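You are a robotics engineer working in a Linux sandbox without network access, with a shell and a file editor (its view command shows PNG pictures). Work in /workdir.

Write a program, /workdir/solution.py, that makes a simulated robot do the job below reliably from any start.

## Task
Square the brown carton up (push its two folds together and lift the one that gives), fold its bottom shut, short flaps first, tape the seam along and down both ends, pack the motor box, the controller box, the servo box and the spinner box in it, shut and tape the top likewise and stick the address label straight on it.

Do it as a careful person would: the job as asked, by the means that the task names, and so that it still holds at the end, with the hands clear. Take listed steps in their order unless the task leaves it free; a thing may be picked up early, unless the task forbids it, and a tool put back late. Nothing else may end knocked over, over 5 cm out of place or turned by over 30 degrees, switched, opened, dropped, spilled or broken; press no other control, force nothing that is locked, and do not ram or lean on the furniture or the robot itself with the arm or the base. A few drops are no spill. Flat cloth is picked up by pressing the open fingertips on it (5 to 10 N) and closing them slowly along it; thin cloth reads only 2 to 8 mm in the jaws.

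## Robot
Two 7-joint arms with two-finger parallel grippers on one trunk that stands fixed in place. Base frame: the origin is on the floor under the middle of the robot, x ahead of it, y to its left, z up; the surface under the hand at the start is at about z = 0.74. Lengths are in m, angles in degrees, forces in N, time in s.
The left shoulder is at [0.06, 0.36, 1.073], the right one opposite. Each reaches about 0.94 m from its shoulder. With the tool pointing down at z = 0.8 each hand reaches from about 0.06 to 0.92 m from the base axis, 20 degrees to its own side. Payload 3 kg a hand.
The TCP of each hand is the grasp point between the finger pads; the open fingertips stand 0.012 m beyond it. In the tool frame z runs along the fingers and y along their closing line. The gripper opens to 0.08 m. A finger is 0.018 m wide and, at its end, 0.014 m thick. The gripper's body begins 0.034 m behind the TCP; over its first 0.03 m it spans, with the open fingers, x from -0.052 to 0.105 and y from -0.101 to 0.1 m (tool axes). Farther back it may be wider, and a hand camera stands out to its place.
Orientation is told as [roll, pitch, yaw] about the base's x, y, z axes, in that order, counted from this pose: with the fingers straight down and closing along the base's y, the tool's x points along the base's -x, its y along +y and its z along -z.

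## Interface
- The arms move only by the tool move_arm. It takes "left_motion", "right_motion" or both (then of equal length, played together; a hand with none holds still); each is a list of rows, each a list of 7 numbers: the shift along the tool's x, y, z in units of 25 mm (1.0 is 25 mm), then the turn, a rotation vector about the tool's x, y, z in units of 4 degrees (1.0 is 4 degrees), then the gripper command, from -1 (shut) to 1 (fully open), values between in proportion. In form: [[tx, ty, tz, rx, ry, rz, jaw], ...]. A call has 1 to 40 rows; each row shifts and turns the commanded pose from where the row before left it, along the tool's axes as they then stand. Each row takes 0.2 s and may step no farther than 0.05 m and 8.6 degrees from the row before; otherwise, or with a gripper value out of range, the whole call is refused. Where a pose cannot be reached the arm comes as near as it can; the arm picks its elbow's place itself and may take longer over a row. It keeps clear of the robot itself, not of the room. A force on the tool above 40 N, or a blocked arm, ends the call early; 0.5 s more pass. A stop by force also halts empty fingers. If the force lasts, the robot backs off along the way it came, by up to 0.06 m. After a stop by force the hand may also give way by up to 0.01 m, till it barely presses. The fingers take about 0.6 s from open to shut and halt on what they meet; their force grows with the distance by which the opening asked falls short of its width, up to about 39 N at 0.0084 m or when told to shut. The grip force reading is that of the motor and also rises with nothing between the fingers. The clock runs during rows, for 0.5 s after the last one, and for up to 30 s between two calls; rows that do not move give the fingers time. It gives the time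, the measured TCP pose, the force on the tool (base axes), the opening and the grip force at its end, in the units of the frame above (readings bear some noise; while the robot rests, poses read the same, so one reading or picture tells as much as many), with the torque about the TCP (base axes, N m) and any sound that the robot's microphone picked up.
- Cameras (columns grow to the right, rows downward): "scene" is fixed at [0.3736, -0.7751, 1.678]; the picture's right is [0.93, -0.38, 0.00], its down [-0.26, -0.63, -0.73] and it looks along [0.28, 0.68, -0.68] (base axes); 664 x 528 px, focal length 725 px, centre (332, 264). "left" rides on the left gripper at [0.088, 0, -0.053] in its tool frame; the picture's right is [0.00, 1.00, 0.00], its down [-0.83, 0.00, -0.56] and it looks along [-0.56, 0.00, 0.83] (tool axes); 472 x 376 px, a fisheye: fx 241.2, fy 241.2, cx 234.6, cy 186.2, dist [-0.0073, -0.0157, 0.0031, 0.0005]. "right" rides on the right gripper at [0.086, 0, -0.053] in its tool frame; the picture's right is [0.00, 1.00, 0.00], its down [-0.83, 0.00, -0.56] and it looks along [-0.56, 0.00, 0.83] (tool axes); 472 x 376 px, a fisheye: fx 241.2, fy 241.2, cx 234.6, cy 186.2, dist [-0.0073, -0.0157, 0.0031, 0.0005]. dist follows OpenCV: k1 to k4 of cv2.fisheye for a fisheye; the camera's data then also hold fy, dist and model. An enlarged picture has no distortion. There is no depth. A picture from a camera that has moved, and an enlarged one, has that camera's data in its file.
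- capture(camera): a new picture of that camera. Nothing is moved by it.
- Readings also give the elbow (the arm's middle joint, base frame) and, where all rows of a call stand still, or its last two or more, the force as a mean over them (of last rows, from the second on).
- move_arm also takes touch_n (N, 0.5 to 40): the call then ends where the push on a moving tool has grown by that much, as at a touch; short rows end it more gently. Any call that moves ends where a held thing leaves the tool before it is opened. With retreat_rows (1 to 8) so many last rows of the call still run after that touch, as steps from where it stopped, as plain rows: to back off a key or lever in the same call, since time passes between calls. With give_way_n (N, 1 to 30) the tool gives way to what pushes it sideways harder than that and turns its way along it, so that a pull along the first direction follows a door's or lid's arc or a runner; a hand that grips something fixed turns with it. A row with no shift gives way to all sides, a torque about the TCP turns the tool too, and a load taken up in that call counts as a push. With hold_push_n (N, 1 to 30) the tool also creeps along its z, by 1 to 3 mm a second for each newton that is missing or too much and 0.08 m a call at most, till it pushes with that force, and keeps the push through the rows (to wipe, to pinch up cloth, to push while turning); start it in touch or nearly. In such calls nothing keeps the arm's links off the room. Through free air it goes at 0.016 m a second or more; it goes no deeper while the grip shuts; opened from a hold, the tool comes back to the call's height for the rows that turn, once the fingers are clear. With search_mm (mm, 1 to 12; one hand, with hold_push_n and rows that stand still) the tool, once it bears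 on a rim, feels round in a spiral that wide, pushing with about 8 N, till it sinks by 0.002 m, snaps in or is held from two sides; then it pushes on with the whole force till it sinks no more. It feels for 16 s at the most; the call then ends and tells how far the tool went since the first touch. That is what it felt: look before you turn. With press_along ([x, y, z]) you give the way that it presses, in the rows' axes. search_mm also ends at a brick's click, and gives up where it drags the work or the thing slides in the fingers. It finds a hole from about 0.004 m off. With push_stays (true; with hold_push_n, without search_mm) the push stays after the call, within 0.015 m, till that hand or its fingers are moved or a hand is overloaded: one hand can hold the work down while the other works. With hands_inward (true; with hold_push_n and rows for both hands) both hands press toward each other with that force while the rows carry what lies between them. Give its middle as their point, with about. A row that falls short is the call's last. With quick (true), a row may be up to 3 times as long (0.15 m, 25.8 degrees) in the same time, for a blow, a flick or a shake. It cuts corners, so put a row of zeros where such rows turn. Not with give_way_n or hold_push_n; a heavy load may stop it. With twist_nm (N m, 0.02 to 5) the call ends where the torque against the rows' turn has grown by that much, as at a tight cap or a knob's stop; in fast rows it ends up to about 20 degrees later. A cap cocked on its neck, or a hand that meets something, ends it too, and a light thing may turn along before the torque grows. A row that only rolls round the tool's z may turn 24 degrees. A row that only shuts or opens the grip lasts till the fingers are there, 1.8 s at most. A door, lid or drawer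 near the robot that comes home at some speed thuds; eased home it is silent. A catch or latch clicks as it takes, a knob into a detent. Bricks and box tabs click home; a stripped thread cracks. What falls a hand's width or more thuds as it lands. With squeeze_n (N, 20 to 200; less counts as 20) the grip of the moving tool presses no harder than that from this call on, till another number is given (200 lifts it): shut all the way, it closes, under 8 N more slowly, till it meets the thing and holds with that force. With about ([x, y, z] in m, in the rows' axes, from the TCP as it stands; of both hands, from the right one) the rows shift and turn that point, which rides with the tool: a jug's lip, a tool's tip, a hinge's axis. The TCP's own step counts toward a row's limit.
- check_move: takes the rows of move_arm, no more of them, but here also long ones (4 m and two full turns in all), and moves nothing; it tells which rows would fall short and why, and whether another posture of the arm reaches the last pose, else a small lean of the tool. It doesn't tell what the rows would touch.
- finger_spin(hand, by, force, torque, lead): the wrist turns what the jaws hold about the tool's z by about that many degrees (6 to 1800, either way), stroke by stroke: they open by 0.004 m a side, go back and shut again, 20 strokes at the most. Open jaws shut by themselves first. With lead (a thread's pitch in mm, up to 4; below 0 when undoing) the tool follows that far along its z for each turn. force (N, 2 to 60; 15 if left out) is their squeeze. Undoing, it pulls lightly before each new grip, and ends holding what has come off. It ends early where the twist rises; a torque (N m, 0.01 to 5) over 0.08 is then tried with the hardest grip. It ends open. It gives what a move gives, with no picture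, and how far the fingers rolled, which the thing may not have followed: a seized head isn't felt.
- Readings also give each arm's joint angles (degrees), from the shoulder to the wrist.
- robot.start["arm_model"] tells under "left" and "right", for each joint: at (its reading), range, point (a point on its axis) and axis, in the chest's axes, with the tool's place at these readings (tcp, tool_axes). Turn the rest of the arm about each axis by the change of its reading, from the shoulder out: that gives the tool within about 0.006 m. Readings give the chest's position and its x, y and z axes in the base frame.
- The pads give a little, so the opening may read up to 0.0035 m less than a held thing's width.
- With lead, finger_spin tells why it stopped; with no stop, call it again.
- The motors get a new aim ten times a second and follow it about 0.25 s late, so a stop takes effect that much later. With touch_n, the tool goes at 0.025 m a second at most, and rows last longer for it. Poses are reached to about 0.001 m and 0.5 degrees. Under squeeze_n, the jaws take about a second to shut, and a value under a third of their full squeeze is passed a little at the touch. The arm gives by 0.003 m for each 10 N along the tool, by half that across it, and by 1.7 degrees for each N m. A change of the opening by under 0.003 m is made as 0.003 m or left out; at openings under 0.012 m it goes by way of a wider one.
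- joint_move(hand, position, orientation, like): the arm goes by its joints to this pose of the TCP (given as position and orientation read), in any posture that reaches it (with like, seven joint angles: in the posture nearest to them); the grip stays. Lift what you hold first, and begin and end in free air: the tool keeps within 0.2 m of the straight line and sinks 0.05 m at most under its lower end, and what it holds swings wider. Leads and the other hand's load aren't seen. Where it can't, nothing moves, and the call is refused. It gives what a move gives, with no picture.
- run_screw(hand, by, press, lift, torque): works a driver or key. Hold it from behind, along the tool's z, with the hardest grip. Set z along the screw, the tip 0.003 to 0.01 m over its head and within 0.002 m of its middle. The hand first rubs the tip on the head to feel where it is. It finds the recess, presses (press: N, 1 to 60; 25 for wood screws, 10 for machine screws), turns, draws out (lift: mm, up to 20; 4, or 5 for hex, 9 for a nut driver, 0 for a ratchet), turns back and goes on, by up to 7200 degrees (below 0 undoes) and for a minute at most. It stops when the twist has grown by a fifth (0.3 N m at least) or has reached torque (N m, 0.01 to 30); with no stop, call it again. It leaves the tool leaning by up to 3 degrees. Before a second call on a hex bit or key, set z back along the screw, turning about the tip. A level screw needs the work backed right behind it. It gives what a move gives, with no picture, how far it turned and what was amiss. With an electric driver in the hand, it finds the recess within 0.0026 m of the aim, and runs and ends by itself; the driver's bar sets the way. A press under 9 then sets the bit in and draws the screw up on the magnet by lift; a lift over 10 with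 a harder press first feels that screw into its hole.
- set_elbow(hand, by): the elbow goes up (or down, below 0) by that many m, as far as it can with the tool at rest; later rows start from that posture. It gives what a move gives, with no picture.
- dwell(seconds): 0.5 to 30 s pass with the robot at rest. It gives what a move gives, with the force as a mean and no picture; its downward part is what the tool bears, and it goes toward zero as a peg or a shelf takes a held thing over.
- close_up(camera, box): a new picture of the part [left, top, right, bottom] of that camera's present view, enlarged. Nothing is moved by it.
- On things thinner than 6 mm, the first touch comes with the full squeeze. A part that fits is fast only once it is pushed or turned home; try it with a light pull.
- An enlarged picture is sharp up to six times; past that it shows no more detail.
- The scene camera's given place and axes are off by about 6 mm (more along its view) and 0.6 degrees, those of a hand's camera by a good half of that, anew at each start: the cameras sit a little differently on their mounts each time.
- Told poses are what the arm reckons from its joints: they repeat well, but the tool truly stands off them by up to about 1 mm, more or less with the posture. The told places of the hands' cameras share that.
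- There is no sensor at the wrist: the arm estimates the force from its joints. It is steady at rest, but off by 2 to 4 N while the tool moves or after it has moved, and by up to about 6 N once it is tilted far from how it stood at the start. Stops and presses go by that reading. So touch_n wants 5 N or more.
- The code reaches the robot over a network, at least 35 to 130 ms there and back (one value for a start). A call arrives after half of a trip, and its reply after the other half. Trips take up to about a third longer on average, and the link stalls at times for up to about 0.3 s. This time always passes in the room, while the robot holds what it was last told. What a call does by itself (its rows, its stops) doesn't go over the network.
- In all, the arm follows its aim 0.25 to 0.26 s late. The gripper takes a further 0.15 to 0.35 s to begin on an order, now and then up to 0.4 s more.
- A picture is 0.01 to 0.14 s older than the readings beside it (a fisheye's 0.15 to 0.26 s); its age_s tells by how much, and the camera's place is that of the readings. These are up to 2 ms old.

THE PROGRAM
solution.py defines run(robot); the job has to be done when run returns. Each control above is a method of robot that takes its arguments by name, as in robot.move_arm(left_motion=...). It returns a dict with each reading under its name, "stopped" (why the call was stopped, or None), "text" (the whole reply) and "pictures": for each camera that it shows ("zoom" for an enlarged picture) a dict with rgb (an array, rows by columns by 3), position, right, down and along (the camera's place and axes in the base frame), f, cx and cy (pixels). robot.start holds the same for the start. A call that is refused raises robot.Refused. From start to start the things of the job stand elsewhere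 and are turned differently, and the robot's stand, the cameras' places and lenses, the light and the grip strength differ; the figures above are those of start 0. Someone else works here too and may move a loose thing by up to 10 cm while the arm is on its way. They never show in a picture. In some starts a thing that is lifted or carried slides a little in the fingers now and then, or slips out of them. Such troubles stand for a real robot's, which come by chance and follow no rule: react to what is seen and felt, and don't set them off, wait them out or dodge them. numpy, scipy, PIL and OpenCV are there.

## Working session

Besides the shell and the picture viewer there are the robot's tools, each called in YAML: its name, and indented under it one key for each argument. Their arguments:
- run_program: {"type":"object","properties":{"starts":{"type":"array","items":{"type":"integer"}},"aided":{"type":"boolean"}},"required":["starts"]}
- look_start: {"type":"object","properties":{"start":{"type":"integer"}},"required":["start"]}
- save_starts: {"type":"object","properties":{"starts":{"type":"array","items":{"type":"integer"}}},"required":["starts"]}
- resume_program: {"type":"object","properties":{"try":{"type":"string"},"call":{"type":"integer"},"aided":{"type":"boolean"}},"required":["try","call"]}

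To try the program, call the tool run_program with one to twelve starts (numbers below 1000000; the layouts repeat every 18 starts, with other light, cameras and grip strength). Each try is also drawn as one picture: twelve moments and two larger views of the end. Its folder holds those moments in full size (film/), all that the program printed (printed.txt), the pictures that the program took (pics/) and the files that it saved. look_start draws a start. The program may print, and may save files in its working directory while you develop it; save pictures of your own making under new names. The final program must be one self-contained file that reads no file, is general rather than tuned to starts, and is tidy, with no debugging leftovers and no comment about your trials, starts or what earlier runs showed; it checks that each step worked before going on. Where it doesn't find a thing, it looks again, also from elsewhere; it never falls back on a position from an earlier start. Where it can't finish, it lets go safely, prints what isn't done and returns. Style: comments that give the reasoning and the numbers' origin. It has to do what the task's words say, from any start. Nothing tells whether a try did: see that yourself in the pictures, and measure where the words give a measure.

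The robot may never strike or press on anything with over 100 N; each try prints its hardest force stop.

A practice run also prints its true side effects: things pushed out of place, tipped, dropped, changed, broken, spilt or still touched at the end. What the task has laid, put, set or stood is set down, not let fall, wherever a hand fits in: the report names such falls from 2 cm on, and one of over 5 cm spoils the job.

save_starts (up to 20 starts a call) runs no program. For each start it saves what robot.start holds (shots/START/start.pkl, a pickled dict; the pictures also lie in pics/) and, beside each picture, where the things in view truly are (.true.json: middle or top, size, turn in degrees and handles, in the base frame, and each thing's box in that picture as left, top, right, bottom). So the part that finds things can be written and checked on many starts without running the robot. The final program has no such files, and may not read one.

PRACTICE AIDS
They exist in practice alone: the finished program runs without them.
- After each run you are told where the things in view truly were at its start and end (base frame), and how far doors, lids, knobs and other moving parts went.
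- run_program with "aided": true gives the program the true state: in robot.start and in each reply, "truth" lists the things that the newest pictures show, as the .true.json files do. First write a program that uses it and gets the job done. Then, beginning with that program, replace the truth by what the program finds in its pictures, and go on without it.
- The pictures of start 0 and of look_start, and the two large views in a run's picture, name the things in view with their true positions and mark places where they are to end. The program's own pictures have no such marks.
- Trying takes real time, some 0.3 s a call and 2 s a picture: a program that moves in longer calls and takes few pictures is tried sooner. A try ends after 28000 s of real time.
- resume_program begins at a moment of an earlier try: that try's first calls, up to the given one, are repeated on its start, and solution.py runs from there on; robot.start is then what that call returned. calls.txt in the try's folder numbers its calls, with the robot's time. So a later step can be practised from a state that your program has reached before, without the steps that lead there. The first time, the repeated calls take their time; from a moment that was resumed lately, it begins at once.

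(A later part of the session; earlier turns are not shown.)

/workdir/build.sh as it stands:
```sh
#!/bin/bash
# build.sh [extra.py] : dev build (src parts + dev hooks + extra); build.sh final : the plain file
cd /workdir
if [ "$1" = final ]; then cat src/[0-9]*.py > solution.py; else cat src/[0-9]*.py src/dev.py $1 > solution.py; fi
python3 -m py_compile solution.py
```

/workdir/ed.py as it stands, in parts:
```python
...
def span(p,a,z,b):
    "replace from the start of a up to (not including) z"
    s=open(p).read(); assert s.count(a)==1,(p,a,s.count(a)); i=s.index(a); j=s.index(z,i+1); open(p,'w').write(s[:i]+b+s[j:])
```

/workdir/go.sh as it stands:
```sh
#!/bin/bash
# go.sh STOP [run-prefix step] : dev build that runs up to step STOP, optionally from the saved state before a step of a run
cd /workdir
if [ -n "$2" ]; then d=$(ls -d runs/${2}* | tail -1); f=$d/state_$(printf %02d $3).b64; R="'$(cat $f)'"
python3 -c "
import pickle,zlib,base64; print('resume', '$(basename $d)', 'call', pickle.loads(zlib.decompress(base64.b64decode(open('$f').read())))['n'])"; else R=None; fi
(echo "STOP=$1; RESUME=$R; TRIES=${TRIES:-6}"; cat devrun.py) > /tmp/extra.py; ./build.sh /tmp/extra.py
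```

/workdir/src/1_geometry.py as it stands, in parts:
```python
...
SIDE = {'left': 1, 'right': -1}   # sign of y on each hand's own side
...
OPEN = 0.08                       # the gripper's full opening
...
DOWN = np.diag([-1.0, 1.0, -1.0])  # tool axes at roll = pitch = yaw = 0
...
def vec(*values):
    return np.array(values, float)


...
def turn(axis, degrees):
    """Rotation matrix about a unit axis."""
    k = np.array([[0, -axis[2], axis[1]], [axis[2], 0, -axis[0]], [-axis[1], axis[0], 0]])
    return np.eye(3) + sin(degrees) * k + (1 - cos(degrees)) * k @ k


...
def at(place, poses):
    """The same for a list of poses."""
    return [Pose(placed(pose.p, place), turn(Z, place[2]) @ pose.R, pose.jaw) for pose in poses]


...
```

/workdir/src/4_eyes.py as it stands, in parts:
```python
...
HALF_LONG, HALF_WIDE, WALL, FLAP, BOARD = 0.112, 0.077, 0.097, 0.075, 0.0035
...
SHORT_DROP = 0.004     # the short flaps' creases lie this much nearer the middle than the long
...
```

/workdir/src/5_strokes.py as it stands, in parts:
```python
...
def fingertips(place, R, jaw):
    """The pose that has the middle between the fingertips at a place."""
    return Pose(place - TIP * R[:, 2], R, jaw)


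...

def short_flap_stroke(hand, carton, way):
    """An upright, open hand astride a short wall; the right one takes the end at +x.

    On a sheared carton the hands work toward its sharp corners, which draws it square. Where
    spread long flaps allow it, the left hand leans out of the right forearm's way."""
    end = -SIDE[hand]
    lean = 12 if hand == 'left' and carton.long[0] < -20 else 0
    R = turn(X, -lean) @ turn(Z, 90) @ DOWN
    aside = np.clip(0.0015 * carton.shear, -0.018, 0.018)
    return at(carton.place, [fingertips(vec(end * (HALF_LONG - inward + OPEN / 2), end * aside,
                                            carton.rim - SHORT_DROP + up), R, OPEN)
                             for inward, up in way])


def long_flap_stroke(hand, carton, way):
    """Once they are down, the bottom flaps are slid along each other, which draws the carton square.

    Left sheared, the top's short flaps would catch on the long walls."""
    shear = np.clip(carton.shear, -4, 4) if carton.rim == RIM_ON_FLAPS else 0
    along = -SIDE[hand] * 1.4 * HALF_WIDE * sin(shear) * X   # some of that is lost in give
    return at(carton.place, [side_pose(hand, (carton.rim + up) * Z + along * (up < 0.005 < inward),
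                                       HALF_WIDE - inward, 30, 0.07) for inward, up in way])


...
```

```bash
cd /workdir && cat ed.py && python3 - <<'E'
from ed import *
span(K,'def short_flap_stroke','def long_flap_stroke','''def short_flap_stroke(hand, carton, way):
    """An open hand astride a short wall; the right one takes the end at +x.

    On a sheared carton the hands work toward its sharp corners, which draws it square. Where
    spread long flaps allow it, the hands lean apart to keep the forearms out of each other's way.
    While the inner finger is still outside the flap, the jaws are narrower, which saves reach."""
    end = -SIDE[hand]
    lean = {'left': 18, 'right': -12}[hand] if carton.long[0] < -20 else 0
    R = turn(X, -lean) @ turn(Z, 90) @ DOWN
    aside = np.clip(0.0015 * carton.shear, -0.018, 0.018)
    jaws = [min(OPEN, OPEN + 2 * inward) for inward, _ in way]
    return at(carton.place, [fingertips(vec(end * (HALF_LONG - inward + jaw / 2), end * aside,
                                            carton.rim - SHORT_DROP + up), R, jaw)
                             for (inward, up), jaw in zip(way, jaws)])


''')
E
grep -n "def short_flap_stroke" -A16 src/5_strokes.py; cat src/1_geometry.py | sed -n 1,135p
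```

```text
A,S,E,K,J=['/workdir/src/'+n for n in ('2_arms.py','3_sight.py','4_eyes.py','5_strokes.py','6_job.py')]
G='/workdir/src/1_geometry.py'
def sub(p,a,b):
    s=open(p).read(); assert s.count(a)==1,(p,a,s.count(a)); open(p,'w').write(s.replace(a,b))
def span(p,a,z,b):
    "replace from the start of a up to (not including) z"
    s=open(p).read(); assert s.count(a)==1,(p,a,s.count(a)); i=s.index(a); j=s.index(z,i+1); open(p,'w').write(s[:i]+b+s[j:])
97:def short_flap_stroke(hand, carton, way):
98-    """An open hand astride a short wall; the right one takes the end at +x.
99-
100-    On a sheared carton the hands work toward its sharp corners, which draws it square. Where
101-    spread long flaps allow it, the hands lean apart to keep the forearms out of each other's way.
102-    While the inner finger is still outside the flap, the jaws are narrower, which saves reach."""
103-    end = -SIDE[hand]
104-    lean = {'left': 18, 'right': -12}[hand] if carton.long[0] < -20 else 0
105-    R = turn(X, -lean) @ turn(Z, 90) @ DOWN
106-    aside = np.clip(0.0015 * carton.shear, -0.018, 0.018)
107-    jaws = [min(OPEN, OPEN + 2 * inward) for inward, _ in way]
108-    return at(carton.place, [fingertips(vec(end * (HALF_LONG - inward + jaw / 2), end * aside,
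109-                                            carton.rim - SHORT_DROP + up), R, jaw)
110-                             for (inward, up), jaw in zip(way, jaws)])
111-
112-
113-def long_flap_stroke(hand, carton, way):
"""Square up a flat carton, tape its bottom, pack four boxes, tape its top and label it.

The file has four parts: geometry, the arms (kinematics and planning), sight, and the job.
Lengths are in m, angles in degrees, forces in N, all in the robot's base frame.
"""
from collections import namedtuple
from contextlib import suppress
from itertools import product

import cv2
import numpy as np
from scipy.spatial.transform import Rotation

# ======================================================================================
# Geometry
# ======================================================================================

X, Y, Z = np.eye(3)
TABLE = 0.74                      # height of the table top, from the robot's description
SIDE = {'left': 1, 'right': -1}   # sign of y on each hand's own side
OTHER = {'left': 'right', 'right': 'left'}
OPEN = 0.08                       # the gripper's full opening
TIP = 0.012                       # the fingertips stand this far beyond the TCP
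HALF_FINGER = 0.009               # half a finger's width
DOWN = np.diag([-1.0, 1.0, -1.0])  # tool axes at roll = pitch = yaw = 0

# A pose of the TCP: place, tool axes as columns, and opening (None: as it is).
Pose = namedtuple('Pose', 'p R jaw', defaults=[None])
# A cuboid: middle, axes as columns, half sizes.
Block = namedtuple('Block', 'centre R half')


class Trouble(Exception):
    """A step did not go as it should; the text says how."""


def vec(*values):
    return np.array(values, float)


def unit(v):
    return np.asarray(v, float) / np.linalg.norm(v)


def sin(degrees):
    return np.sin(np.radians(degrees))


def cos(degrees):
    return np.cos(np.radians(degrees))


def wrap(angle, period=360):
    return (angle + period / 2) % period - period / 2


def heading(v):
    """Direction of a vector seen from above."""
    return np.degrees(np.arctan2(v[1], v[0]))


def turn(axis, degrees):
    """Rotation matrix about a unit axis."""
    k = np.array([[0, -axis[2], axis[1]], [axis[2], 0, -axis[0]], [-axis[1], axis[0], 0]])
    return np.eye(3) + sin(degrees) * k + (1 - cos(degrees)) * k @ k


def frame(z, x):
    """Axes with the given z, and an x as near to the given one as that allows."""
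    z = unit(z)
    x = unit(x - z * (z @ x))
    return np.column_stack([x, np.cross(z, x), z])


def turn_between(a, b):
    """Rotation vector in degrees, in a's own axes, that takes axes a to axes b."""
    return Rotation.from_matrix(a.T @ b).as_rotvec(degrees=True)


def shifted(pose, by, jaw=None):
    return Pose(pose.p + by, pose.R, pose.jaw if jaw is None else jaw)


def placed(points, place):
    """Points, given about the origin at yaw 0, moved to place = (x, y, yaw)."""
    return points @ turn(Z, place[2]).T + vec(place[0], place[1], 0)


def at(place, poses):
    """The same for a list of poses."""
    return [Pose(placed(pose.p, place), turn(Z, place[2]) @ pose.R, pose.jaw) for pose in poses]


def steps_between(a, b, step, swing):
    """How many rows it takes from pose a to pose b with no row over step m or swing degrees."""
    need = max(np.linalg.norm(b.p - a.p) / step, np.linalg.norm(turn_between(a.R, b.R)) / swing)
    return max(1, int(np.ceil(need - 1e-6)))


def between(a, b, count):
    """count evenly spaced poses after a, ending at b."""
    swing = turn_between(a.R, b.R)
    jaw = a.jaw if b.jaw is None else b.jaw
    return [Pose(a.p + (b.p - a.p) * t,
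                 a.R @ Rotation.from_rotvec(swing * t, degrees=True).as_matrix(), jaw)
            for t in np.arange(1, count + 1) / count]


def upright_block(x, y, yaw, size, foot=TABLE):
    """A cuboid of this size that stands at the height foot."""
    half = np.asarray(size, float) / 2
    return Block(vec(x, y, foot + half[2]), turn(Z, yaw), half)


def distance_to(block, points):
    """Distance of points (..., 3) from a block's surface, negative inside."""
    beyond = np.abs((points - block.centre) @ block.R) - block.half
    return np.linalg.norm(np.maximum(beyond, 0), axis=-1) + np.minimum(beyond.max(-1), 0)


def clearance(blocks, centres, radii):
    """Least gap between the blocks and each set of spheres (..., spheres, 3)."""
    gap = np.full(centres.shape[:-2], 1.0)
    for block in blocks:
        gap = np.minimum(gap, (distance_to(block, centres) - radii).min(-1))
    return gap


def sphere_gap(a, a_radii, b, b_radii):
    """Least gap between two sets of spheres (..., spheres, 3)."""
    squares = ((a * a).sum(-1)[..., :, None] + (b * b).sum(-1)[..., None, :]
               - 2 * a @ np.swapaxes(b, -1, -2))
    return (np.sqrt(np.maximum(squares, 0)) - a_radii[:, None] - b_radii).min((-1, -2))
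```

```bash
cd /workdir && cat src/2_arms.py
```

```text
# ======================================================================================
# The arms
# ======================================================================================

# Joint ranges and link offsets, as robot.start["arm_model"] gives them. Each offset leads
# from a joint to the next (the last to the TCP), in the axes of the link between them.
RANGES = vec([-164, 164], [-99, 99], [-164, 164], [6, 174], [-164, 164], [-33, 179], [-209, 119])
LINKS = vec([0, 0, 0], [0, 0, 0.316], [0.0825, 0, 0], [-0.0825, 0, 0.384], [0, 0, 0],
            [-0.088, 0, 0.107], [0, 0, 0.1])
SHOULDERS = {hand: vec(0.06, 0.36 * side, 1.073) for hand, side in SIDE.items()}

# Spheres that cover the right arm's links, sized from its pictures: link, x, y, z, radius.
# The left arm is its mirror image. Link 7 stands for the tool frame. The first five, up to
# the elbow, are the upper arm.
LINK_SPHERES = vec(
    [1, 0, 0, 0.12, 0.065], [1, 0, 0, 0.21, 0.065], [2, 0.02, 0.02, -0.02, 0.07],
    [3, 0, 0.05, 0, 0.065], [3, 0, -0.05, 0, 0.065], [3, -0.06, -0.02, 0.05, 0.065],
    [3, -0.0825, 0, 0.12, 0.06], [4, 0, 0, -0.2, 0.06], [4, 0, 0.055, -0.14, 0.045],
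    [4, 0, 0.08, -0.07, 0.045], [4, 0, 0.075, 0, 0.06], [5, 0, -0.005, 0, 0.06],
    [5, -0.088, 0, 0.01, 0.055], [5, -0.07, 0, -0.035, 0.055], [7, 0, 0, -0.14, 0.048],
    [7, 0.045, 0.045, -0.128, 0.038])
UPPER_ARM = 5
# The same for the gripper's body, the block behind it and its camera (tool frame).
HAND_SPHERES = vec(
    *[[0, y, z, 0.023] for y in np.linspace(-0.08, 0.08, 7) for z in (-0.055, -0.086)],
    [-0.032, 0.012, -0.063, 0.023], [-0.032, -0.012, -0.063, 0.023],
    [0.052, 0, -0.078, 0.02], [0.092, 0, -0.066, 0.019])

FLIGHT_GAP = 0.025   # room kept in free flight: covers the spheres' and the sighting errors
STIFFNESS = 3000     # N/m of an arm along its tool, from the robot's description
LEVER = 0.3          # m that one radian counts as, where turns and shifts are weighed together


def hand_spheres(jaw):
    """x, y, z, radius of the spheres that cover a hand with this opening (tool frame)."""
    fingers = [[0, side * (jaw / 2 + out), z, radius] for side in (1, -1)
               for out, z, radius in ((0.007, 0.003, 0.009), (0.014, -0.02, 0.014))]
    return np.vstack([HAND_SPHERES, fingers])


def carried(spheres, pose):
    """Spheres given in a pose's own axes, in the base frame."""
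    return np.column_stack([pose.p + spheres[:, :3] @ pose.R.T, spheres[:, 3]])


def chain(hand, q):
    """Origins (n, 8, 3) and axes (n, 8, 3, 3) of the seven links and the tool, for postures q."""
    count = len(q)
    origins, axes = np.empty((count, 8, 3)), np.empty((count, 8, 3, 3))
    p, R = np.tile(SHOULDERS[hand], (count, 1)), np.tile(np.eye(3), (count, 1, 1))
    cosines, sines = cos(q)[..., None], sin(q)[..., None]
    for i in range(7):
        # Odd joints bend about y; even ones roll about z, in mirrored sense on the two arms.
        a, b, s = (2, 0, sines[:, i]) if i % 2 else (0, 1, -SIDE[hand] * sines[:, i])
        first, second = R[..., a].copy(), R[..., b].copy()
        R[..., a] = cosines[:, i] * first + s * second
        R[..., b] = cosines[:, i] * second - s * first
        origins[:, i], axes[:, i] = p, R
        p = p + R @ LINKS[i]
    origins[:, 7], axes[:, 7] = p, R
    return origins, axes


def jacobian(hand, origins, axes):
    joints = np.where((np.arange(7) % 2 == 1)[:, None], axes[:, :7, :, 1],
                      -SIDE[hand] * axes[:, :7, :, 2])
    shifts = np.cross(joints, origins[:, 7:] - origins[:, :7])
    return np.swapaxes(np.concatenate([shifts, LEVER * joints], -1), 1, 2)


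def pursue(hand, q, pose, rounds):
    """Move postures q to a pose by least joint motion, as the arm itself does along rows.

    Returns the new postures and by how much each misses the pose."""
    for i in range(rounds + 1):
        origins, axes = chain(hand, q)
        swing = Rotation.from_matrix(pose.R @ np.swapaxes(axes[:, 7], 1, 2)).as_rotvec()
        miss = np.hstack([pose.p - origins[:, 7], LEVER * swing])
        if i == rounds:
            return q, np.linalg.norm(miss, axis=1)
        J = jacobian(hand, origins, axes)
        Jt = np.swapaxes(J, 1, 2)
        dq = np.degrees(Jt @ np.linalg.solve(J @ Jt + 1e-4 * np.eye(6), miss[..., None]))[..., 0]
        q = np.clip(q + dq / np.maximum(1, np.abs(dq).max(1, keepdims=True) / 25), *RANGES.T)


class Arms:
    """Drives the two arms and keeps them off what is known of the room."""

    def __init__(self, robot):
        self.robot = robot
        self.reading = robot.start
        self.random = np.random.default_rng(0)
        # The robot keeps its commanded pose between calls, and with it any preload.
        self.aim = {hand: self.pose(hand)._replace(jaw=OPEN) for hand in SIDE}
        self.load = {hand: np.empty((0, 4)) for hand in SIDE}   # spheres of what a hand holds
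        self.room = {'table': Block(vec(0.7, 0, TABLE - 0.5), np.eye(3), vec(1, 1.5, 0.5)),
                     'mast': upright_block(-0.08, 0, 0, (0.16, 0.16, 1.2))}
        for hand, shoulder in SHOULDERS.items():
            self.room[hand + ' column'] = upright_block(*shoulder[:2], 0, (0.15, 0.15, 0.36))

    # ---- readings ----

    def pose(self, hand):
        R = Rotation.from_euler('xyz', self.reading[hand + '_orientation'], degrees=True)
        return Pose(vec(*self.reading[hand + '_position']), R.as_matrix() @ DOWN, self.width(hand))

    def width(self, hand):
        return self.reading[hand + '_gripper_width']

    def force(self, hand):
        return vec(*self.reading[hand + '_wrist_force'])

    def joints(self, hand):
        return vec(*self.reading[hand + '_joint angles'])

    def call(self, control, **arguments):
        reply = getattr(self.robot, control)(**arguments)
        if 'left_position' in reply:
            self.reading = reply
        return reply

    def wait(self, seconds):
        self.call('dwell', seconds=seconds)

    def settle(self, hand):
        """After a stop the robot's commanded pose is wherever the hand has come to be."""
        self.aim[hand] = self.pose(hand)._replace(jaw=self.aim[hand].jaw)

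    # ---- straight motion ----

    def move(self, ways, step=0.04, swing=8, **options):
        """Take hands through their lists of poses, in step with each other.

        step and swing bound a row of 0.2 s. Returns whether the touch asked for in the
        options ended the motion; any other stop raises Trouble."""
        rows = {hand: [self.aim[hand]] for hand in ways}
        for goals in zip(*ways.values()):
            count = max(steps_between(rows[hand][-1], goal, step, swing)
                        for hand, goal in zip(ways, goals))
            for hand, goal in zip(ways, goals):
                rows[hand] += between(rows[hand][-1], goal, count)
        for first in range(0, len(rows[hand]) - 1, 40):
            motions = {}
            for hand, poses in rows.items():
                part = poses[first:first + 41]
                motions[hand + '_motion'] = [
                    [*map(float, a.R.T @ (b.p - a.p) / 0.025),
                     *map(float, turn_between(a.R, b.R) / 4),
                     float(np.clip(2 * b.jaw / OPEN - 1, -1, 1))] for a, b in zip(part, part[1:])]
            try:
                reply = self.call('move_arm', **motions, **options)
            except self.robot.Refused as refusal:
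                raise Trouble(f'a motion was refused: {refusal}') from None
            why = reply['stopped'] or ('out of reach' in reply['text'] and 'out of reach')
            for hand, poses in rows.items():
                self.aim[hand] = poses[first:first + 41][-1]
                if why or 'hold_push_n' in options:
                    self.settle(hand)
            if why and 'touch_n' in options and 'changed by' in why:
                return True
            if why:
                raise Trouble(why)
        return False

    def go(self, hand, *poses, **options):
        return self.move({hand: poses}, **options)

    def nudge(self, hand, by, **options):
        return self.go(hand, shifted(self.aim[hand], by), **options)

    def jaws(self, hand, opening, **options):
        self.go(hand, self.aim[hand]._replace(jaw=opening), **options)

    def press(self, hand, way, force, reach):
        """Creep from free air along a unit vector, reach m at most, till the push is force.

        Single readings at rest are steadier than the robot's own touch stop, and gentler.
        Returns what the robot reads for that push, its own error included."""
        start, free = self.aim[hand].p, self.force(hand)
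        while (missing := force - (free - self.force(hand)) @ way) > 1.5:
            if (self.aim[hand].p - start) @ way > reach:
                raise Trouble(f'the {hand} hand feels nothing where it should press')
            self.nudge(hand, way * min(missing / STIFFNESS, 0.003))
        return float(max(force - free @ way, 1))

    def rub(self, hand, by, step, way, push):
        """Shift a hand while the robot keeps it pressed along a unit vector at this reading."""
        self.nudge(hand, by, step=step, hold_push_n=push, press_along=(way @ self.aim[hand].R).tolist())

    # ---- what a posture would touch ----

    def tool_spheres(self, hand, jaw=None):
        own = hand_spheres(self.width(hand) if jaw is None else jaw)
        return np.vstack([own, self.load[hand]])

    def body(self, hand, q):
        """Centres (n, spheres, 3) and radii of the links, then the hand, in postures q."""
        tool = self.tool_spheres(hand)
        links = np.r_[LINK_SPHERES[:, 0].astype(int), [7] * len(tool)]
        spheres = np.vstack([LINK_SPHERES[:, 1:] * vec(1, -SIDE[hand], 1, 1), tool])
        origins, axes = chain(hand, q)
        centres = origins[:, links] + np.einsum('nsij,sj->nsi', axes[:, links], spheres[:, :3])
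        return centres, spheres[:, 3]

    def blocks(self, ignore=()):
        return [block for name, block in self.room.items() if not name.startswith(tuple(ignore))]

    def own_gap(self, centres, radii):
        """Gap between the hand with its load and the same arm's upper part."""
        hand = len(LINK_SPHERES) - 2
        return sphere_gap(centres[:, :UPPER_ARM], radii[:UPPER_ARM], centres[:, hand:], radii[hand:])

    def flight_gap(self, hand, q):
        """Least gap of the whole arm, in each posture, to the room and to the other arm."""
        centres, radii = self.body(hand, q)
        other = self.body(OTHER[hand], self.joints(OTHER[hand])[None])
        return np.min([clearance(self.blocks(), centres[:, 2:], radii[2:]),
                       sphere_gap(centres, radii, *other) - 0.01,
                       self.own_gap(centres, radii)], axis=0)

    def swept(self, hand, poses):
        """The spheres (n, 4) of a hand and its load in all of these poses."""
        return np.vstack([carried(self.tool_spheres(hand, pose.jaw), pose) for pose in poses])

    def gap(self, spheres, ignore=()):
        """Least gap of spheres (n, 4) to the things not ignored."""
        return float(clearance(self.blocks(ignore), spheres[:, :3], spheres[:, 3]))

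    # ---- choosing postures ----

    def postures(self, hand, stroke, ignore=()):
        """Postures in which a stroke (a list of poses) can be begun, with a merit for each.

        Each is followed through the stroke as the arm would. Merit 1 means ample room to
        joint limits, singularities and obstacles; under 0, the stroke cannot be made.
        Returns merits (n) and the postures at the stroke's poses (n, poses, 7), best first."""
        reach = stroke[0].p - SHOULDERS[hand]
        natural = vec(-SIDE[hand] * heading(reach), 25, 0, 110, 0, 60, -45)
        seeds = natural + vec(70, 50, 90, 45, 135, 45, 150) * self.random.uniform(-1, 1, (120, 7))
        q, miss = pursue(hand, np.vstack([self.joints(hand), seeds]), stroke[0], 25)
        path, at_poses = [q[miss < 5e-4]], [0]
        for a, b in zip(stroke, stroke[1:]):
            for pose in between(a, b, steps_between(a, b, 0.04, 12)):
                if len(path[-1]):
                    q, miss = pursue(hand, path[-1], pose, 3)
                    path = [earlier[miss < 0.002] for earlier in path + [q]]
            at_poses.append(len(path) - 1)
        path = np.stack(path, 1)
        if not len(path):
            return np.empty(0), path
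        q = path.reshape(-1, 7)
        centres, radii = self.body(hand, q)
        links = slice(2, len(LINK_SPHERES))
        J = jacobian(hand, *chain(hand, q))
        margins = np.stack([
            (np.minimum(q - RANGES[:, 0], RANGES[:, 1] - q).min(1) - 1) / 14,
            (140 - q[:, 5]) / 15,     # bent back farther, the hand's camera meets the forearm
            np.sqrt(np.linalg.eigvalsh(J @ np.swapaxes(J, 1, 2))[:, 0].clip(0)) / 0.07,
            clearance(self.blocks(ignore), centres[:, links], radii[links]) / 0.04,
            self.own_gap(centres, radii) / 0.04], -1).reshape(len(path), -1, 5).min(1).clip(max=1)
        # Among equals, take what is near the present posture and keeps the elbow high.
        detour = np.abs(path[:, 0] - self.joints(hand)).mean(1) + np.abs(path[:, 0, 2]) / 3
        merits = margins.min(1) * (0.7 + 0.3 * margins.mean(1)) * np.exp(-detour / 600)
        order = np.argsort(-merits)
        return merits[order], path[order][:, at_poses]

    def apart(self, hand, paths, other_paths):
        """Least gap (n, m) between the arms for each pairing of their paths of postures."""
        def spheres(arm, q):
            moments = np.linspace(0, q.shape[1] - 1, 12).round().astype(int)
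            centres, radii = self.body(arm, q[:, moments].reshape(-1, 7))
            return centres.reshape(len(q), 12, -1, 3), radii
        (a, a_radii), (b, b_radii) = spheres(hand, paths), spheres(OTHER[hand], other_paths)
        return sphere_gap(a[:, None], a_radii, b[None], b_radii).min(-1)

    def choose(self, hand, stroke, ignore=(), alone=False):
        """The best merit and starting posture for one arm's stroke while the other stays."""
        merits, paths = self.postures(hand, stroke, ignore)
        if not len(merits):
            return -1.0, None
        if not alone:
            gaps = self.apart(hand, paths, self.joints(OTHER[hand])[None, None])[:, 0]
            merits = np.minimum(merits, (gaps - 0.01) / 0.05 + 0.01 * merits)
        return merits.max(), paths[merits.argmax(), 0]

    def begin(self, hand, stroke, ignore=()):
        """Bring a hand to the first pose of a stroke, in a posture that lasts to its end."""
        merit, q = self.choose(hand, stroke, ignore)
        if merit <= 0:
            raise Trouble(f'the {hand} arm has no posture for its next stroke')
        self.fly(hand, q)
        self.arrive({hand: stroke})

    def arrive(self, strokes):
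        """Make up the last millimetres after a flight, and give the fingers time to get there."""
        self.move({hand: [stroke[0]] * 3 for hand, stroke in strokes.items()})

    def choose_both(self, strokes, ignore=()):
        """The best merit and starting postures for strokes that the two arms make together."""
        found = [self.postures(hand, strokes[hand], ignore) for hand in SIDE]
        if not all(len(merits) for merits, _ in found):
            return -1.0, None
        (left_merits, left), (right_merits, right) = [(m[:24], p[:24]) for m, p in found]
        own = np.minimum.outer(left_merits, right_merits)
        merits = (np.minimum(own, (self.apart('left', left, right) + 0.005) / 0.06)
                  + 0.02 * own * np.add.outer(left_merits, right_merits).clip(0))
        i, j = np.unravel_index(merits.argmax(), merits.shape)
        return merits[i, j], {'left': left[i, 0], 'right': right[j, 0]}

    def begin_both(self, strokes, ignore=()):
        merit, goals = self.choose_both(strokes, ignore)
        if merit <= 0:
            raise Trouble('the arms have no postures for their next stroke')
        # The arm whose goal is freer goes first; the other makes way if it has to.
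        first = max(SIDE, key=lambda hand: self.flight_gap(hand, goals[hand][None])[0])
        if self.flight_gap(first, goals[first][None])[0] < 0.01:
            self.park(OTHER[first])
        for hand in (first, OTHER[first]):
            self.fly(hand, goals[hand])
        self.arrive(strokes)

    def park(self, hand):
        """High above the table's near corner, out of the other arm's way."""
        self.begin(hand, [Pose(vec(0.45, 0.33 * SIDE[hand], 1.1), DOWN)])

    # ---- free flight ----

    def route(self, hand, start, goal):
        """Postures joined by straight, free joint motions (two random trees, then shortcuts)."""
        ends = self.flight_gap(hand, np.array([start, goal]))

        def free(a, b):
            q = np.linspace(a, b, int(np.abs(b - a).max() / 2.5) + 2)
            # Close to an end that is itself tight, it is enough not to come any nearer.
            allowed = np.minimum(*[gap - 0.002 + 0.0006 * np.abs(q - end).max(1)
                                   for gap, end in zip(ends, (start, goal))])
            return (self.flight_gap(hand, q) > allowed.clip(max=FLIGHT_GAP)).all()

        if free(start, goal):
            return [start, goal]
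        trees = [[[start]], [[goal]]]     # each node is kept as its way from the root
        for attempt in range(2500):
            own, far = trees[attempt % 2], trees[1 - attempt % 2]
            target = start + (goal - start) * self.random.uniform()
            target = target + self.random.normal(0, 25 + attempt / 20, 7)
            target = np.clip(target, RANGES[:, 0] + 5, RANGES[:, 1] - 5)
            way = min(own, key=lambda nodes: np.abs(nodes[-1] - target).sum())
            stride = target - way[-1]
            node = way[-1] + stride * min(1, self.random.uniform(10, 45) / np.abs(stride).max())
            if not free(way[-1], node):
                continue
            own.append(way + [node])
            rest = min(far, key=lambda nodes: np.abs(nodes[-1] - node).sum())
            if free(node, rest[-1]):
                nodes = (own[-1] + rest[::-1])[::-1 if attempt % 2 else 1]
                short, i = [start], 0
                while i < len(nodes) - 1:
                    i = next(j for j in range(len(nodes) - 1, i, -1)
                             if j == i + 1 or free(nodes[i], nodes[j]))
                    short.append(nodes[i])
                return short
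        raise Trouble(f'the {hand} arm finds no free way')

    def fly(self, hand, goal):
        """Go to a posture by joint moves, each so short that the robot has no choice of path.

        Where the robot refuses one, the rest is planned anew, in shorter strides."""
        for stride in (50, 25, 12):
            nodes = self.route(hand, self.joints(hand), goal)
            with suppress(self.robot.Refused):
                for a, b in zip(nodes, nodes[1:]):
                    for q in np.linspace(a, b, int(np.ceil(np.abs(b - a).max() / stride)) + 1)[1:]:
                        self.take_posture(hand, q)
                return
        raise Trouble(f'the robot refuses the way of the {hand} arm')

    def take_posture(self, hand, q):
        origins, axes = chain(hand, q[None])
        angles = Rotation.from_matrix(axes[0, 7] @ DOWN).as_euler('xyz', degrees=True)
        reply = self.call('joint_move', hand=hand, position=origins[0, 7].tolist(),
                          orientation=angles.tolist(), like=q.tolist())
        self.settle(hand)
        if reply['stopped']:
            raise Trouble(reply['stopped'])
```

```bash
cd /workdir && ./go.sh 20 && cat dry.py | head -70 && (time timeout 560 python3 dry.py 0 5 2>&1 | cut -c1-160 | tail -50)
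```

```text
# kinematic dry run: fake robot + eyes that are told the truth
from off import *
import off,zlib,base64,sys,traceback
class Fake:
    class Refused(Exception): pass
    def __init__(s):
        s.start=pickle.load(open('shots/15/start.pkl','rb')); s.q={h:vec(*s.start[h+'_joint angles']) for h in SIDE}; s.w={h:0.08 for h in SIDE}; s.n=0; s.held=0.022; s.worst=(1,''); s.tag=''
        s.cmd={h:s.fk(h) for h in SIDE}
    def fk(s,h): o,a=chain(h,s.q[h][None]); return Pose(o[0,7],a[0,7])
    def reply(s,text=''):
        s.n+=1; r=dict(stopped=None,text=text,time_s=0)
        for h in SIDE:
            p=s.fk(h); r.update({h+'_position':p.p,h+'_orientation':Rotation.from_matrix(p.R@DOWN).as_euler('xyz',degrees=True),h+'_gripper_width':s.w[h] or s.held,h+'_wrist_force':[0,0,0],h+'_joint angles':s.q[h]})
        return r
    def dwell(s,seconds): return s.reply()
    def joint_move(s,hand,position,orientation,like): s.q[hand]=vec(*like); s.cmd[hand]=s.fk(hand); return s.reply()
    def move_arm(s,**a):
        text=''; hs=[h for h in SIDE if h+'_motion' in a]
        for k in range(len(a[hs[0]+'_motion'])):
            for h in hs:
                row=vec(*a[h+'_motion'][k]); c=s.cmd[h]
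                assert np.linalg.norm(row[:3])<=2 and np.linalg.norm(row[3:6])<=2.15
                s.cmd[h]=Pose(c.p+c.R@row[:3]*0.025,c.R@Rotation.from_rotvec(row[3:6]*4,degrees=True).as_matrix()); s.w[h]=(row[6]+1)*0.04
                q,m=pursue(h,s.q[h][None],s.cmd[h],4); s.q[h]=q[0]
                if m[0]>0.003: text='out of reach'
            A=s.arms; A.reading=s.reply(); s.n-=1
            b={h:A.body(h,s.q[h][None]) for h in SIDE}; g=sphere_gap(*b['left'],*b['right'])[0]
            if g<s.worst[0]: s.worst=(round(g,3),'arms '+s.tag)
            for h in hs:
                for n,blk in A.room.items():
                    if n not in('table','mast') and not n.startswith(('carton','unseen')) and 'column' not in n and not any(w in s.tag for w in n.split()[:1]) and not(n.startswith('gun') and 'tape' in s.tag) and not (n=='feeder' and 'label' in s.tag) and n!=s.skip:
                        g=clearance([blk],b[h][0][:,2:],b[h][1][2:])[0]
                        if g<s.worst[0]: s.worst=(round(g,3),f'{h}-{n} in {s.tag}')
        return s.reply(text)
off.print=lambda *a:None
def dry(L,first=0,verbose=True):
    r=Fake(); job=Job(r); a,e=job.arms,job.eyes; r.arms=a; r.skip=None; notes=[]
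    for n,x in L['places'].items(): e.enter(n,x)
    e.forget('unseen'); a.room['left wall']=upright_block(0.65,L['wall']+0.1,0,(2,0.2,1.5))
    R=frame(LEAFLET_UP,X); foot=vec(L['leaf'][0]-0.0965-0.008,L['leaf'][1],TABLE)
    a.room['leaflet']=Block(foot+R@vec(0.095,0,LEAFLET_HEIGHT/2-0.05),R,vec(0.1,0.215,LEAFLET_HEIGHT/2+0.06)); a.room['far wall']=upright_block(foot[0]+0.293,0,0,(0.2,2,1.5))
    e.glance=e.zoom=lambda *k:None; e.unmoved=lambda *k:True
    e.spot=lambda n,*k:(1.0,e.places[n])
    off.fit_carton=lambda c,p:(1.0,c); e.untaped=lambda c:[]; e.seam_shows=lambda c:False; e.label_on=lambda c,x:x; _f=iter(range(10**6)); a.force=lambda h:(vec(0,SIDE[h]*40,0)*next(_f) if 'stand' in r.tag or 'over' in r.tag else vec(0,0,0))
    def press(h,way,f,reach):
        a.nudge(h,way*(0.019 if f==12 and way[2]<-0.99 else 0.005)); return f
        if 'pack' in r.tag: pass
    a.press=press
    _ma=job.move_aside
    def ma(n): notes.append('aside '+n); r.skip=n; _ma(n); r.skip=None
    job.move_aside=ma
    _cs=job.choose_site
    def cs(*k): x=_cs(*k); notes.append(str(x.round(2))); return x
    job.choose_site=cs
    if hasattr(off,'dry_patch'): off.dry_patch(job,r)
    for i,(what,step) in enumerate(job.steps()):
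        if i==0: continue
        r.tag=what; t=time.time()
        if what.startswith('pack'):
            n=what[9:]; r.held=BOXES[n].size[int(SLOTS[n].lengthwise)]
        else: r.held=0.022 if 'tape' in what else 0.002
        for k in range(3):
            try: step(); break
            except Trouble as tr: notes.append(f'[{i}] {tr}')
        else: return False,notes,r.worst
        if verbose: print(i,what,r.n,f'{time.time()-t:.1f}s',r.worst)
    return True,notes,r.worst
def known_layout(i):
    T=layout(i)
    for f in glob.glob('runs/*/known0.pkl'):
0 (True, ['[  0.44  -0.15 -96.  ]', '[ 0.61  0.   -2.  ]', 'aside servo box', 'aside spinner box'], (np.float64(0.008), 'arms tape the top'))
5 (True, ['[  0.44  -0.15 -90.  ]', '[ 0.61  0.   -2.  ]', 'aside motor box', 'aside spinner box'], (np.float64(0.008), 'arms tape the top'))
real	0m41.108s
user	0m38.425s
sys	0m2.784s
```

run_program:
  starts: [5,3]

```text
start 5: the program ran to its end; ended at 371 s after 259 calls; force stops 0; side effects: none; picture: runs/068_start5/film.png
truly, at the start (base frame, m): brown carton middle [0.598, -0.01, 0.742], turned -94.0 degrees; motor box middle [0.652, 0.223, 0.759], turned -98.0 degrees; brown carton inside top [0.556, -0.007, 0.818], turned -94.0 degrees; controller box middle [0.585, 0.351, 0.752], turned 89.0 degrees; servo box middle [0.74, 0.32, 0.755], turned -107.0 degrees; spinner box middle [0.901, 0.407, 0.76], turned -39.0 degrees; address label middle [0.865, 0.241, 0.815], turned -90.0 degrees; brown carton back wall middle [0.586, -0.16, 0.751], turned to 178.0 degrees (shut 90.0, open 0.0); brown carton back bottom flap middle [0.5, -0.153, 0.751], turned to 0.0 degrees (shut 90.0, open 0.0); brown carton right wall middle [0.584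, -0.195, 0.744], turned to 2.0 degrees (shut 90.0, open 0.0); brown carton right bottom flap middle [0.502, -0.189, 0.744], turned to -0.0 degrees (shut 90.0, open 0.0); brown carton back top flap middle [0.673, -0.166, 0.751], turned to 0.0 degrees (shut 90.0, open 0.0); brown carton right top flap middle [0.666, -0.201, 0.744], turned to -0.0 degrees (shut 90.0, open 0.0); brown carton front bottom flap middle [0.512, -0.004, 0.742], turned to 0.0 degrees (shut 90.0, open 0.0); brown carton left wall middle [0.6, 0.025, 0.748], turned to 2.0 degrees (shut 90.0, open 0.0); brown carton front top flap middle [0.684, -0.017, 0.742], turned to 0.0 degrees (shut 90.0, open 0.0)
truly, at the end (base frame, m): brown carton middle [0.603, -0.074, 0.864], turned -2.0 degrees; motor box middle [0.652, 0.223, 0.759], turned -98.0 degrees; brown carton inside top [0.605, 0.003, 0.906], turned -2.0 degrees; controller box middle [0.585, 0.351, 0.752], turned 89.0 degrees; servo box middle [0.74, 0.32, 0.755], turned -107.0 degrees; spinner box middle [0.901, 0.407, 0.76], turned -39.0 degrees; address label middle [0.865, 0.241, 0.815], turned -90.0 degrees; brown carton back bottom flap middle [0.613, 0.049, 0.935], turned to 53.4 degrees (shut 90.0, open 0.0); brown carton front bottom flap middle [0.604, -0.043, 0.935], turned to 53.4 degrees (shut 90.0, open 0.0); brown carton back wall middle [0.615, 0.079, 0.864], turned to 92.4 degrees (shut 90.0, open 0.0); brown carton left bottom flap middle [0.534, 0.004, 0.902], turned to 100.1 degrees (shut 90.0, open 0.0); brown carton left wall middle [0.497, 0.007, 0.864], turned to 87.6 degrees (shut 90.0, open 0.0); brown carton front top flap middle [0.603, -0.074, 0.778], turned to 0.1 degrees (shut 90.0, open 0.0); brown carton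 back top flap middle [0.614, 0.079, 0.778], turned to 0.5 degrees (shut 90.0, open 0.0); brown carton right bottom flap middle [0.683, 0.001, 0.901], turned to 100.4 degrees (shut 90.0, open 0.0)
truly, parts that move: brown carton back wall turns from 90 (shut) to 0 (open) degrees: 178 at the start, 45 to 178 on the way, 92.4 at the end; brown carton back bottom flap turns from 90 (shut) to 0 (open) degrees: 0 at the start, -0.2 to 90.6 on the way, 53.4 at the end; brown carton right wall turns from 90 (shut) to 0 (open) degrees: 2 at the start, 2 to 135 on the way, 87.6 at the end; brown carton right bottom flap turns from 90 (shut) to 0 (open) degrees: -0 at the start, -0 to 172 on the way, 100.4 at the end; brown carton back top flap turns from 90 (shut) to 0 (open) degrees: 0 at the start, -0.1 to 0.5 on the way, 0.5 at the end; brown carton right top flap turns from 90 (shut) to 0 (open) degrees: -0 at the start, -0 to -0 on the way, -0 at the end; brown carton front bottom flap turns from 90 (shut) to 0 (open) degrees: 0 at the start, 0 to 90.6 on the way, 53.4 at the end; brown carton left wall turns from 90 (shut) to 0 (open) degrees: 2 at the start, 2 to 135 on the way, 87.6 at the end

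start 3: the program ran to its end; ended at 634 s after 400 calls; force stops 1, the hardest at 42 N; side effects: none; picture: runs/068_start3/film.png
truly, at the start (base frame, m): motor box middle [0.65, 0.242, 0.759], turned -59.0 degrees; brown carton inside top [0.594, 0.047, 0.818], turned -119.0 degrees; controller box middle [0.481, 0.228, 0.752], turned 159.0 degrees; servo box middle [0.716, 0.462, 0.755], turned -64.0 degrees; spinner box middle [0.671, 0.333, 0.76], turned 46.0 degrees; address label middle [0.84, 0.385, 0.815], turned -94.0 degrees; brown carton back bottom flap middle [0.483, -0.063, 0.751], turned to 0.0 degrees (shut 90.0, open 0.0); brown carton right bottom flap middle [0.47, -0.096, 0.744], turned to -0.0 degrees (shut 90.0, open 0.0); brown carton back wall middle [0.559, -0.105, 0.751], turned to 178.0 degrees (shut 90.0, open 0.0); brown carton right wall middle [0.542, -0.136, 0.744], turned to 2.0 degrees (shut 90.0, open 0.0); brown carton left bottom flap middle [0.575, 0.097, 0.748], turned to 0.0 degrees (shut 90.0, open 0.0); brown carton front bottom flap middle [0.555, 0.068, 0.742], turned to 0.0 degrees (shut 90.0, open 0.0); brown carton back top flap middle [0.635, -0.146, 0.751], turned to 0.0 degrees (shut 90.0, open 0.0); brown carton right top flap middle [0.615, -0.175, 0.744], turned to -0.0 degrees (shut 90.0, open 0.0); brown carton left wall middle [0.648, 0.058, 0.748], turned to 2.0 degrees (shut 90.0, open 0.0); brown carton front top flap middle [0.707, -0.014, 0.742], turned to 0.0 degrees (shut 90.0, open 0.0)
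truly, at the end (base frame, m): brown carton middle [0.418, -0.081, 0.742], turned -86.0 degrees; motor box middle [0.65, 0.242, 0.759], turned -59.0 degrees; brown carton inside top [0.376, -0.084, 0.818], turned -86.0 degrees; controller box middle [0.481, 0.228, 0.752], turned 159.0 degrees; servo box middle [0.716, 0.462, 0.755], turned -64.0 degrees; spinner box middle [0.671, 0.333, 0.76], turned 46.0 degrees; address label middle [0.84, 0.385, 0.815], turned -94.0 degrees; brown carton back wall middle [0.428, -0.231, 0.754], turned to 176.7 degrees (shut 90.0, open 0.0); brown carton back top flap middle [0.514, -0.224, 0.754], turned to 0.0 degrees (shut 90.0, open 0.0); brown carton back bottom flap middle [0.342, -0.237, 0.754], turned to 0.0 degrees (shut 90.0, open 0.0); red tape gun middle [0.647, -0.374, 0.769], turned -8.0 degrees; brown carton front top flap middle [0.504, -0.075, 0.742], turned to 0.1 degrees (shut 90.0, open 0.0); brown carton front bottom flap middle [0.331, -0.087, 0.742], turned to 0.1 degrees (shut 90.0, open 0.0)
truly, parts that move: brown carton back bottom flap turns from 90 (shut) to 0 (open) degrees: 0 at the start, 0 to 0 on the way, 0 at the end; brown carton right bottom flap turns from 90 (shut) to 0 (open) degrees: -0 at the start, -0 to -0 on the way, -0 at the end; brown carton back wall turns from 90 (shut) to 0 (open) degrees: 178 at the start, 175.1 to 178 on the way, 176.7 at the end; brown carton right wall turns from 90 (shut) to 0 (open) degrees: 2 at the start, 2 to 4.9 on the way, 3.3 at the end; brown carton left bottom flap turns from 90 (shut) to 0 (open) degrees: 0 at the start, 0 to 0 on the way, 0 at the end; brown carton front bottom flap turns from 90 (shut) to 0 (open) degrees: 0 at the start, 0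 to 0.1 on the way, 0.1 at the end; brown carton back top flap turns from 90 (shut) to 0 (open) degrees: 0 at the start, 0 to 0 on the way, 0 at the end; brown carton right top flap turns from 90 (shut) to 0 (open) degrees: -0 at the start, -0 to -0 on the way, -0 at the end
```

```bash
cd /workdir && cat sm.sh lg.sh; for s in 5 3; do echo == $s; grep -v '^  \[' runs/068_start$s/printed.txt | cut -c1-170 | tail -32; done
```

```text
#!/bin/bash
# sm.sh NNN : one-screen summary of all starts of a run
for d in $(ls -d runs/${1}* | sort -t t -k3 -n); do echo "## $d: $(grep '^== ' $d/log.txt | tail -1 | cut -c1-40) $(tail -1 $d/log.txt | cut -c1-60)"
awk '/^== /{s=$2} /Trouble|FAILED|MOVED|JUMP|REFUSED|leant|thud|askew/{print "  s" s ": " $0}' $d/log.txt | grep -v '^  s\(7\|9\|1[0-9]\): .*JUMP \(motor\|contr\|servo\|spinner\)([56][0-9][0-9],-\?[0-9]\?[0-9],' | sed 's/; the commanded pose[^|]*//; s/ q[-0-9,]* / /; s/stopped in row//' | cut -c1-${W:-150} | awk '!seen[$0]++' | head -${N:-6}; done
#!/bin/bash
# lg.sh [run-prefix] [-v]: log of a run (newest by default); without -v only notable lines
cd /workdir; d=$(ls -d runs/${1}* | tail -1); echo "== $d"
if [ "$2" = -v ]; then cut -c1-230 $d/log.txt; else grep -v '^  \[' $d/log.txt | cut -c1-230; fi; tail -8 $d/printed.txt | cut -c1-200
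== 5
== 3
```

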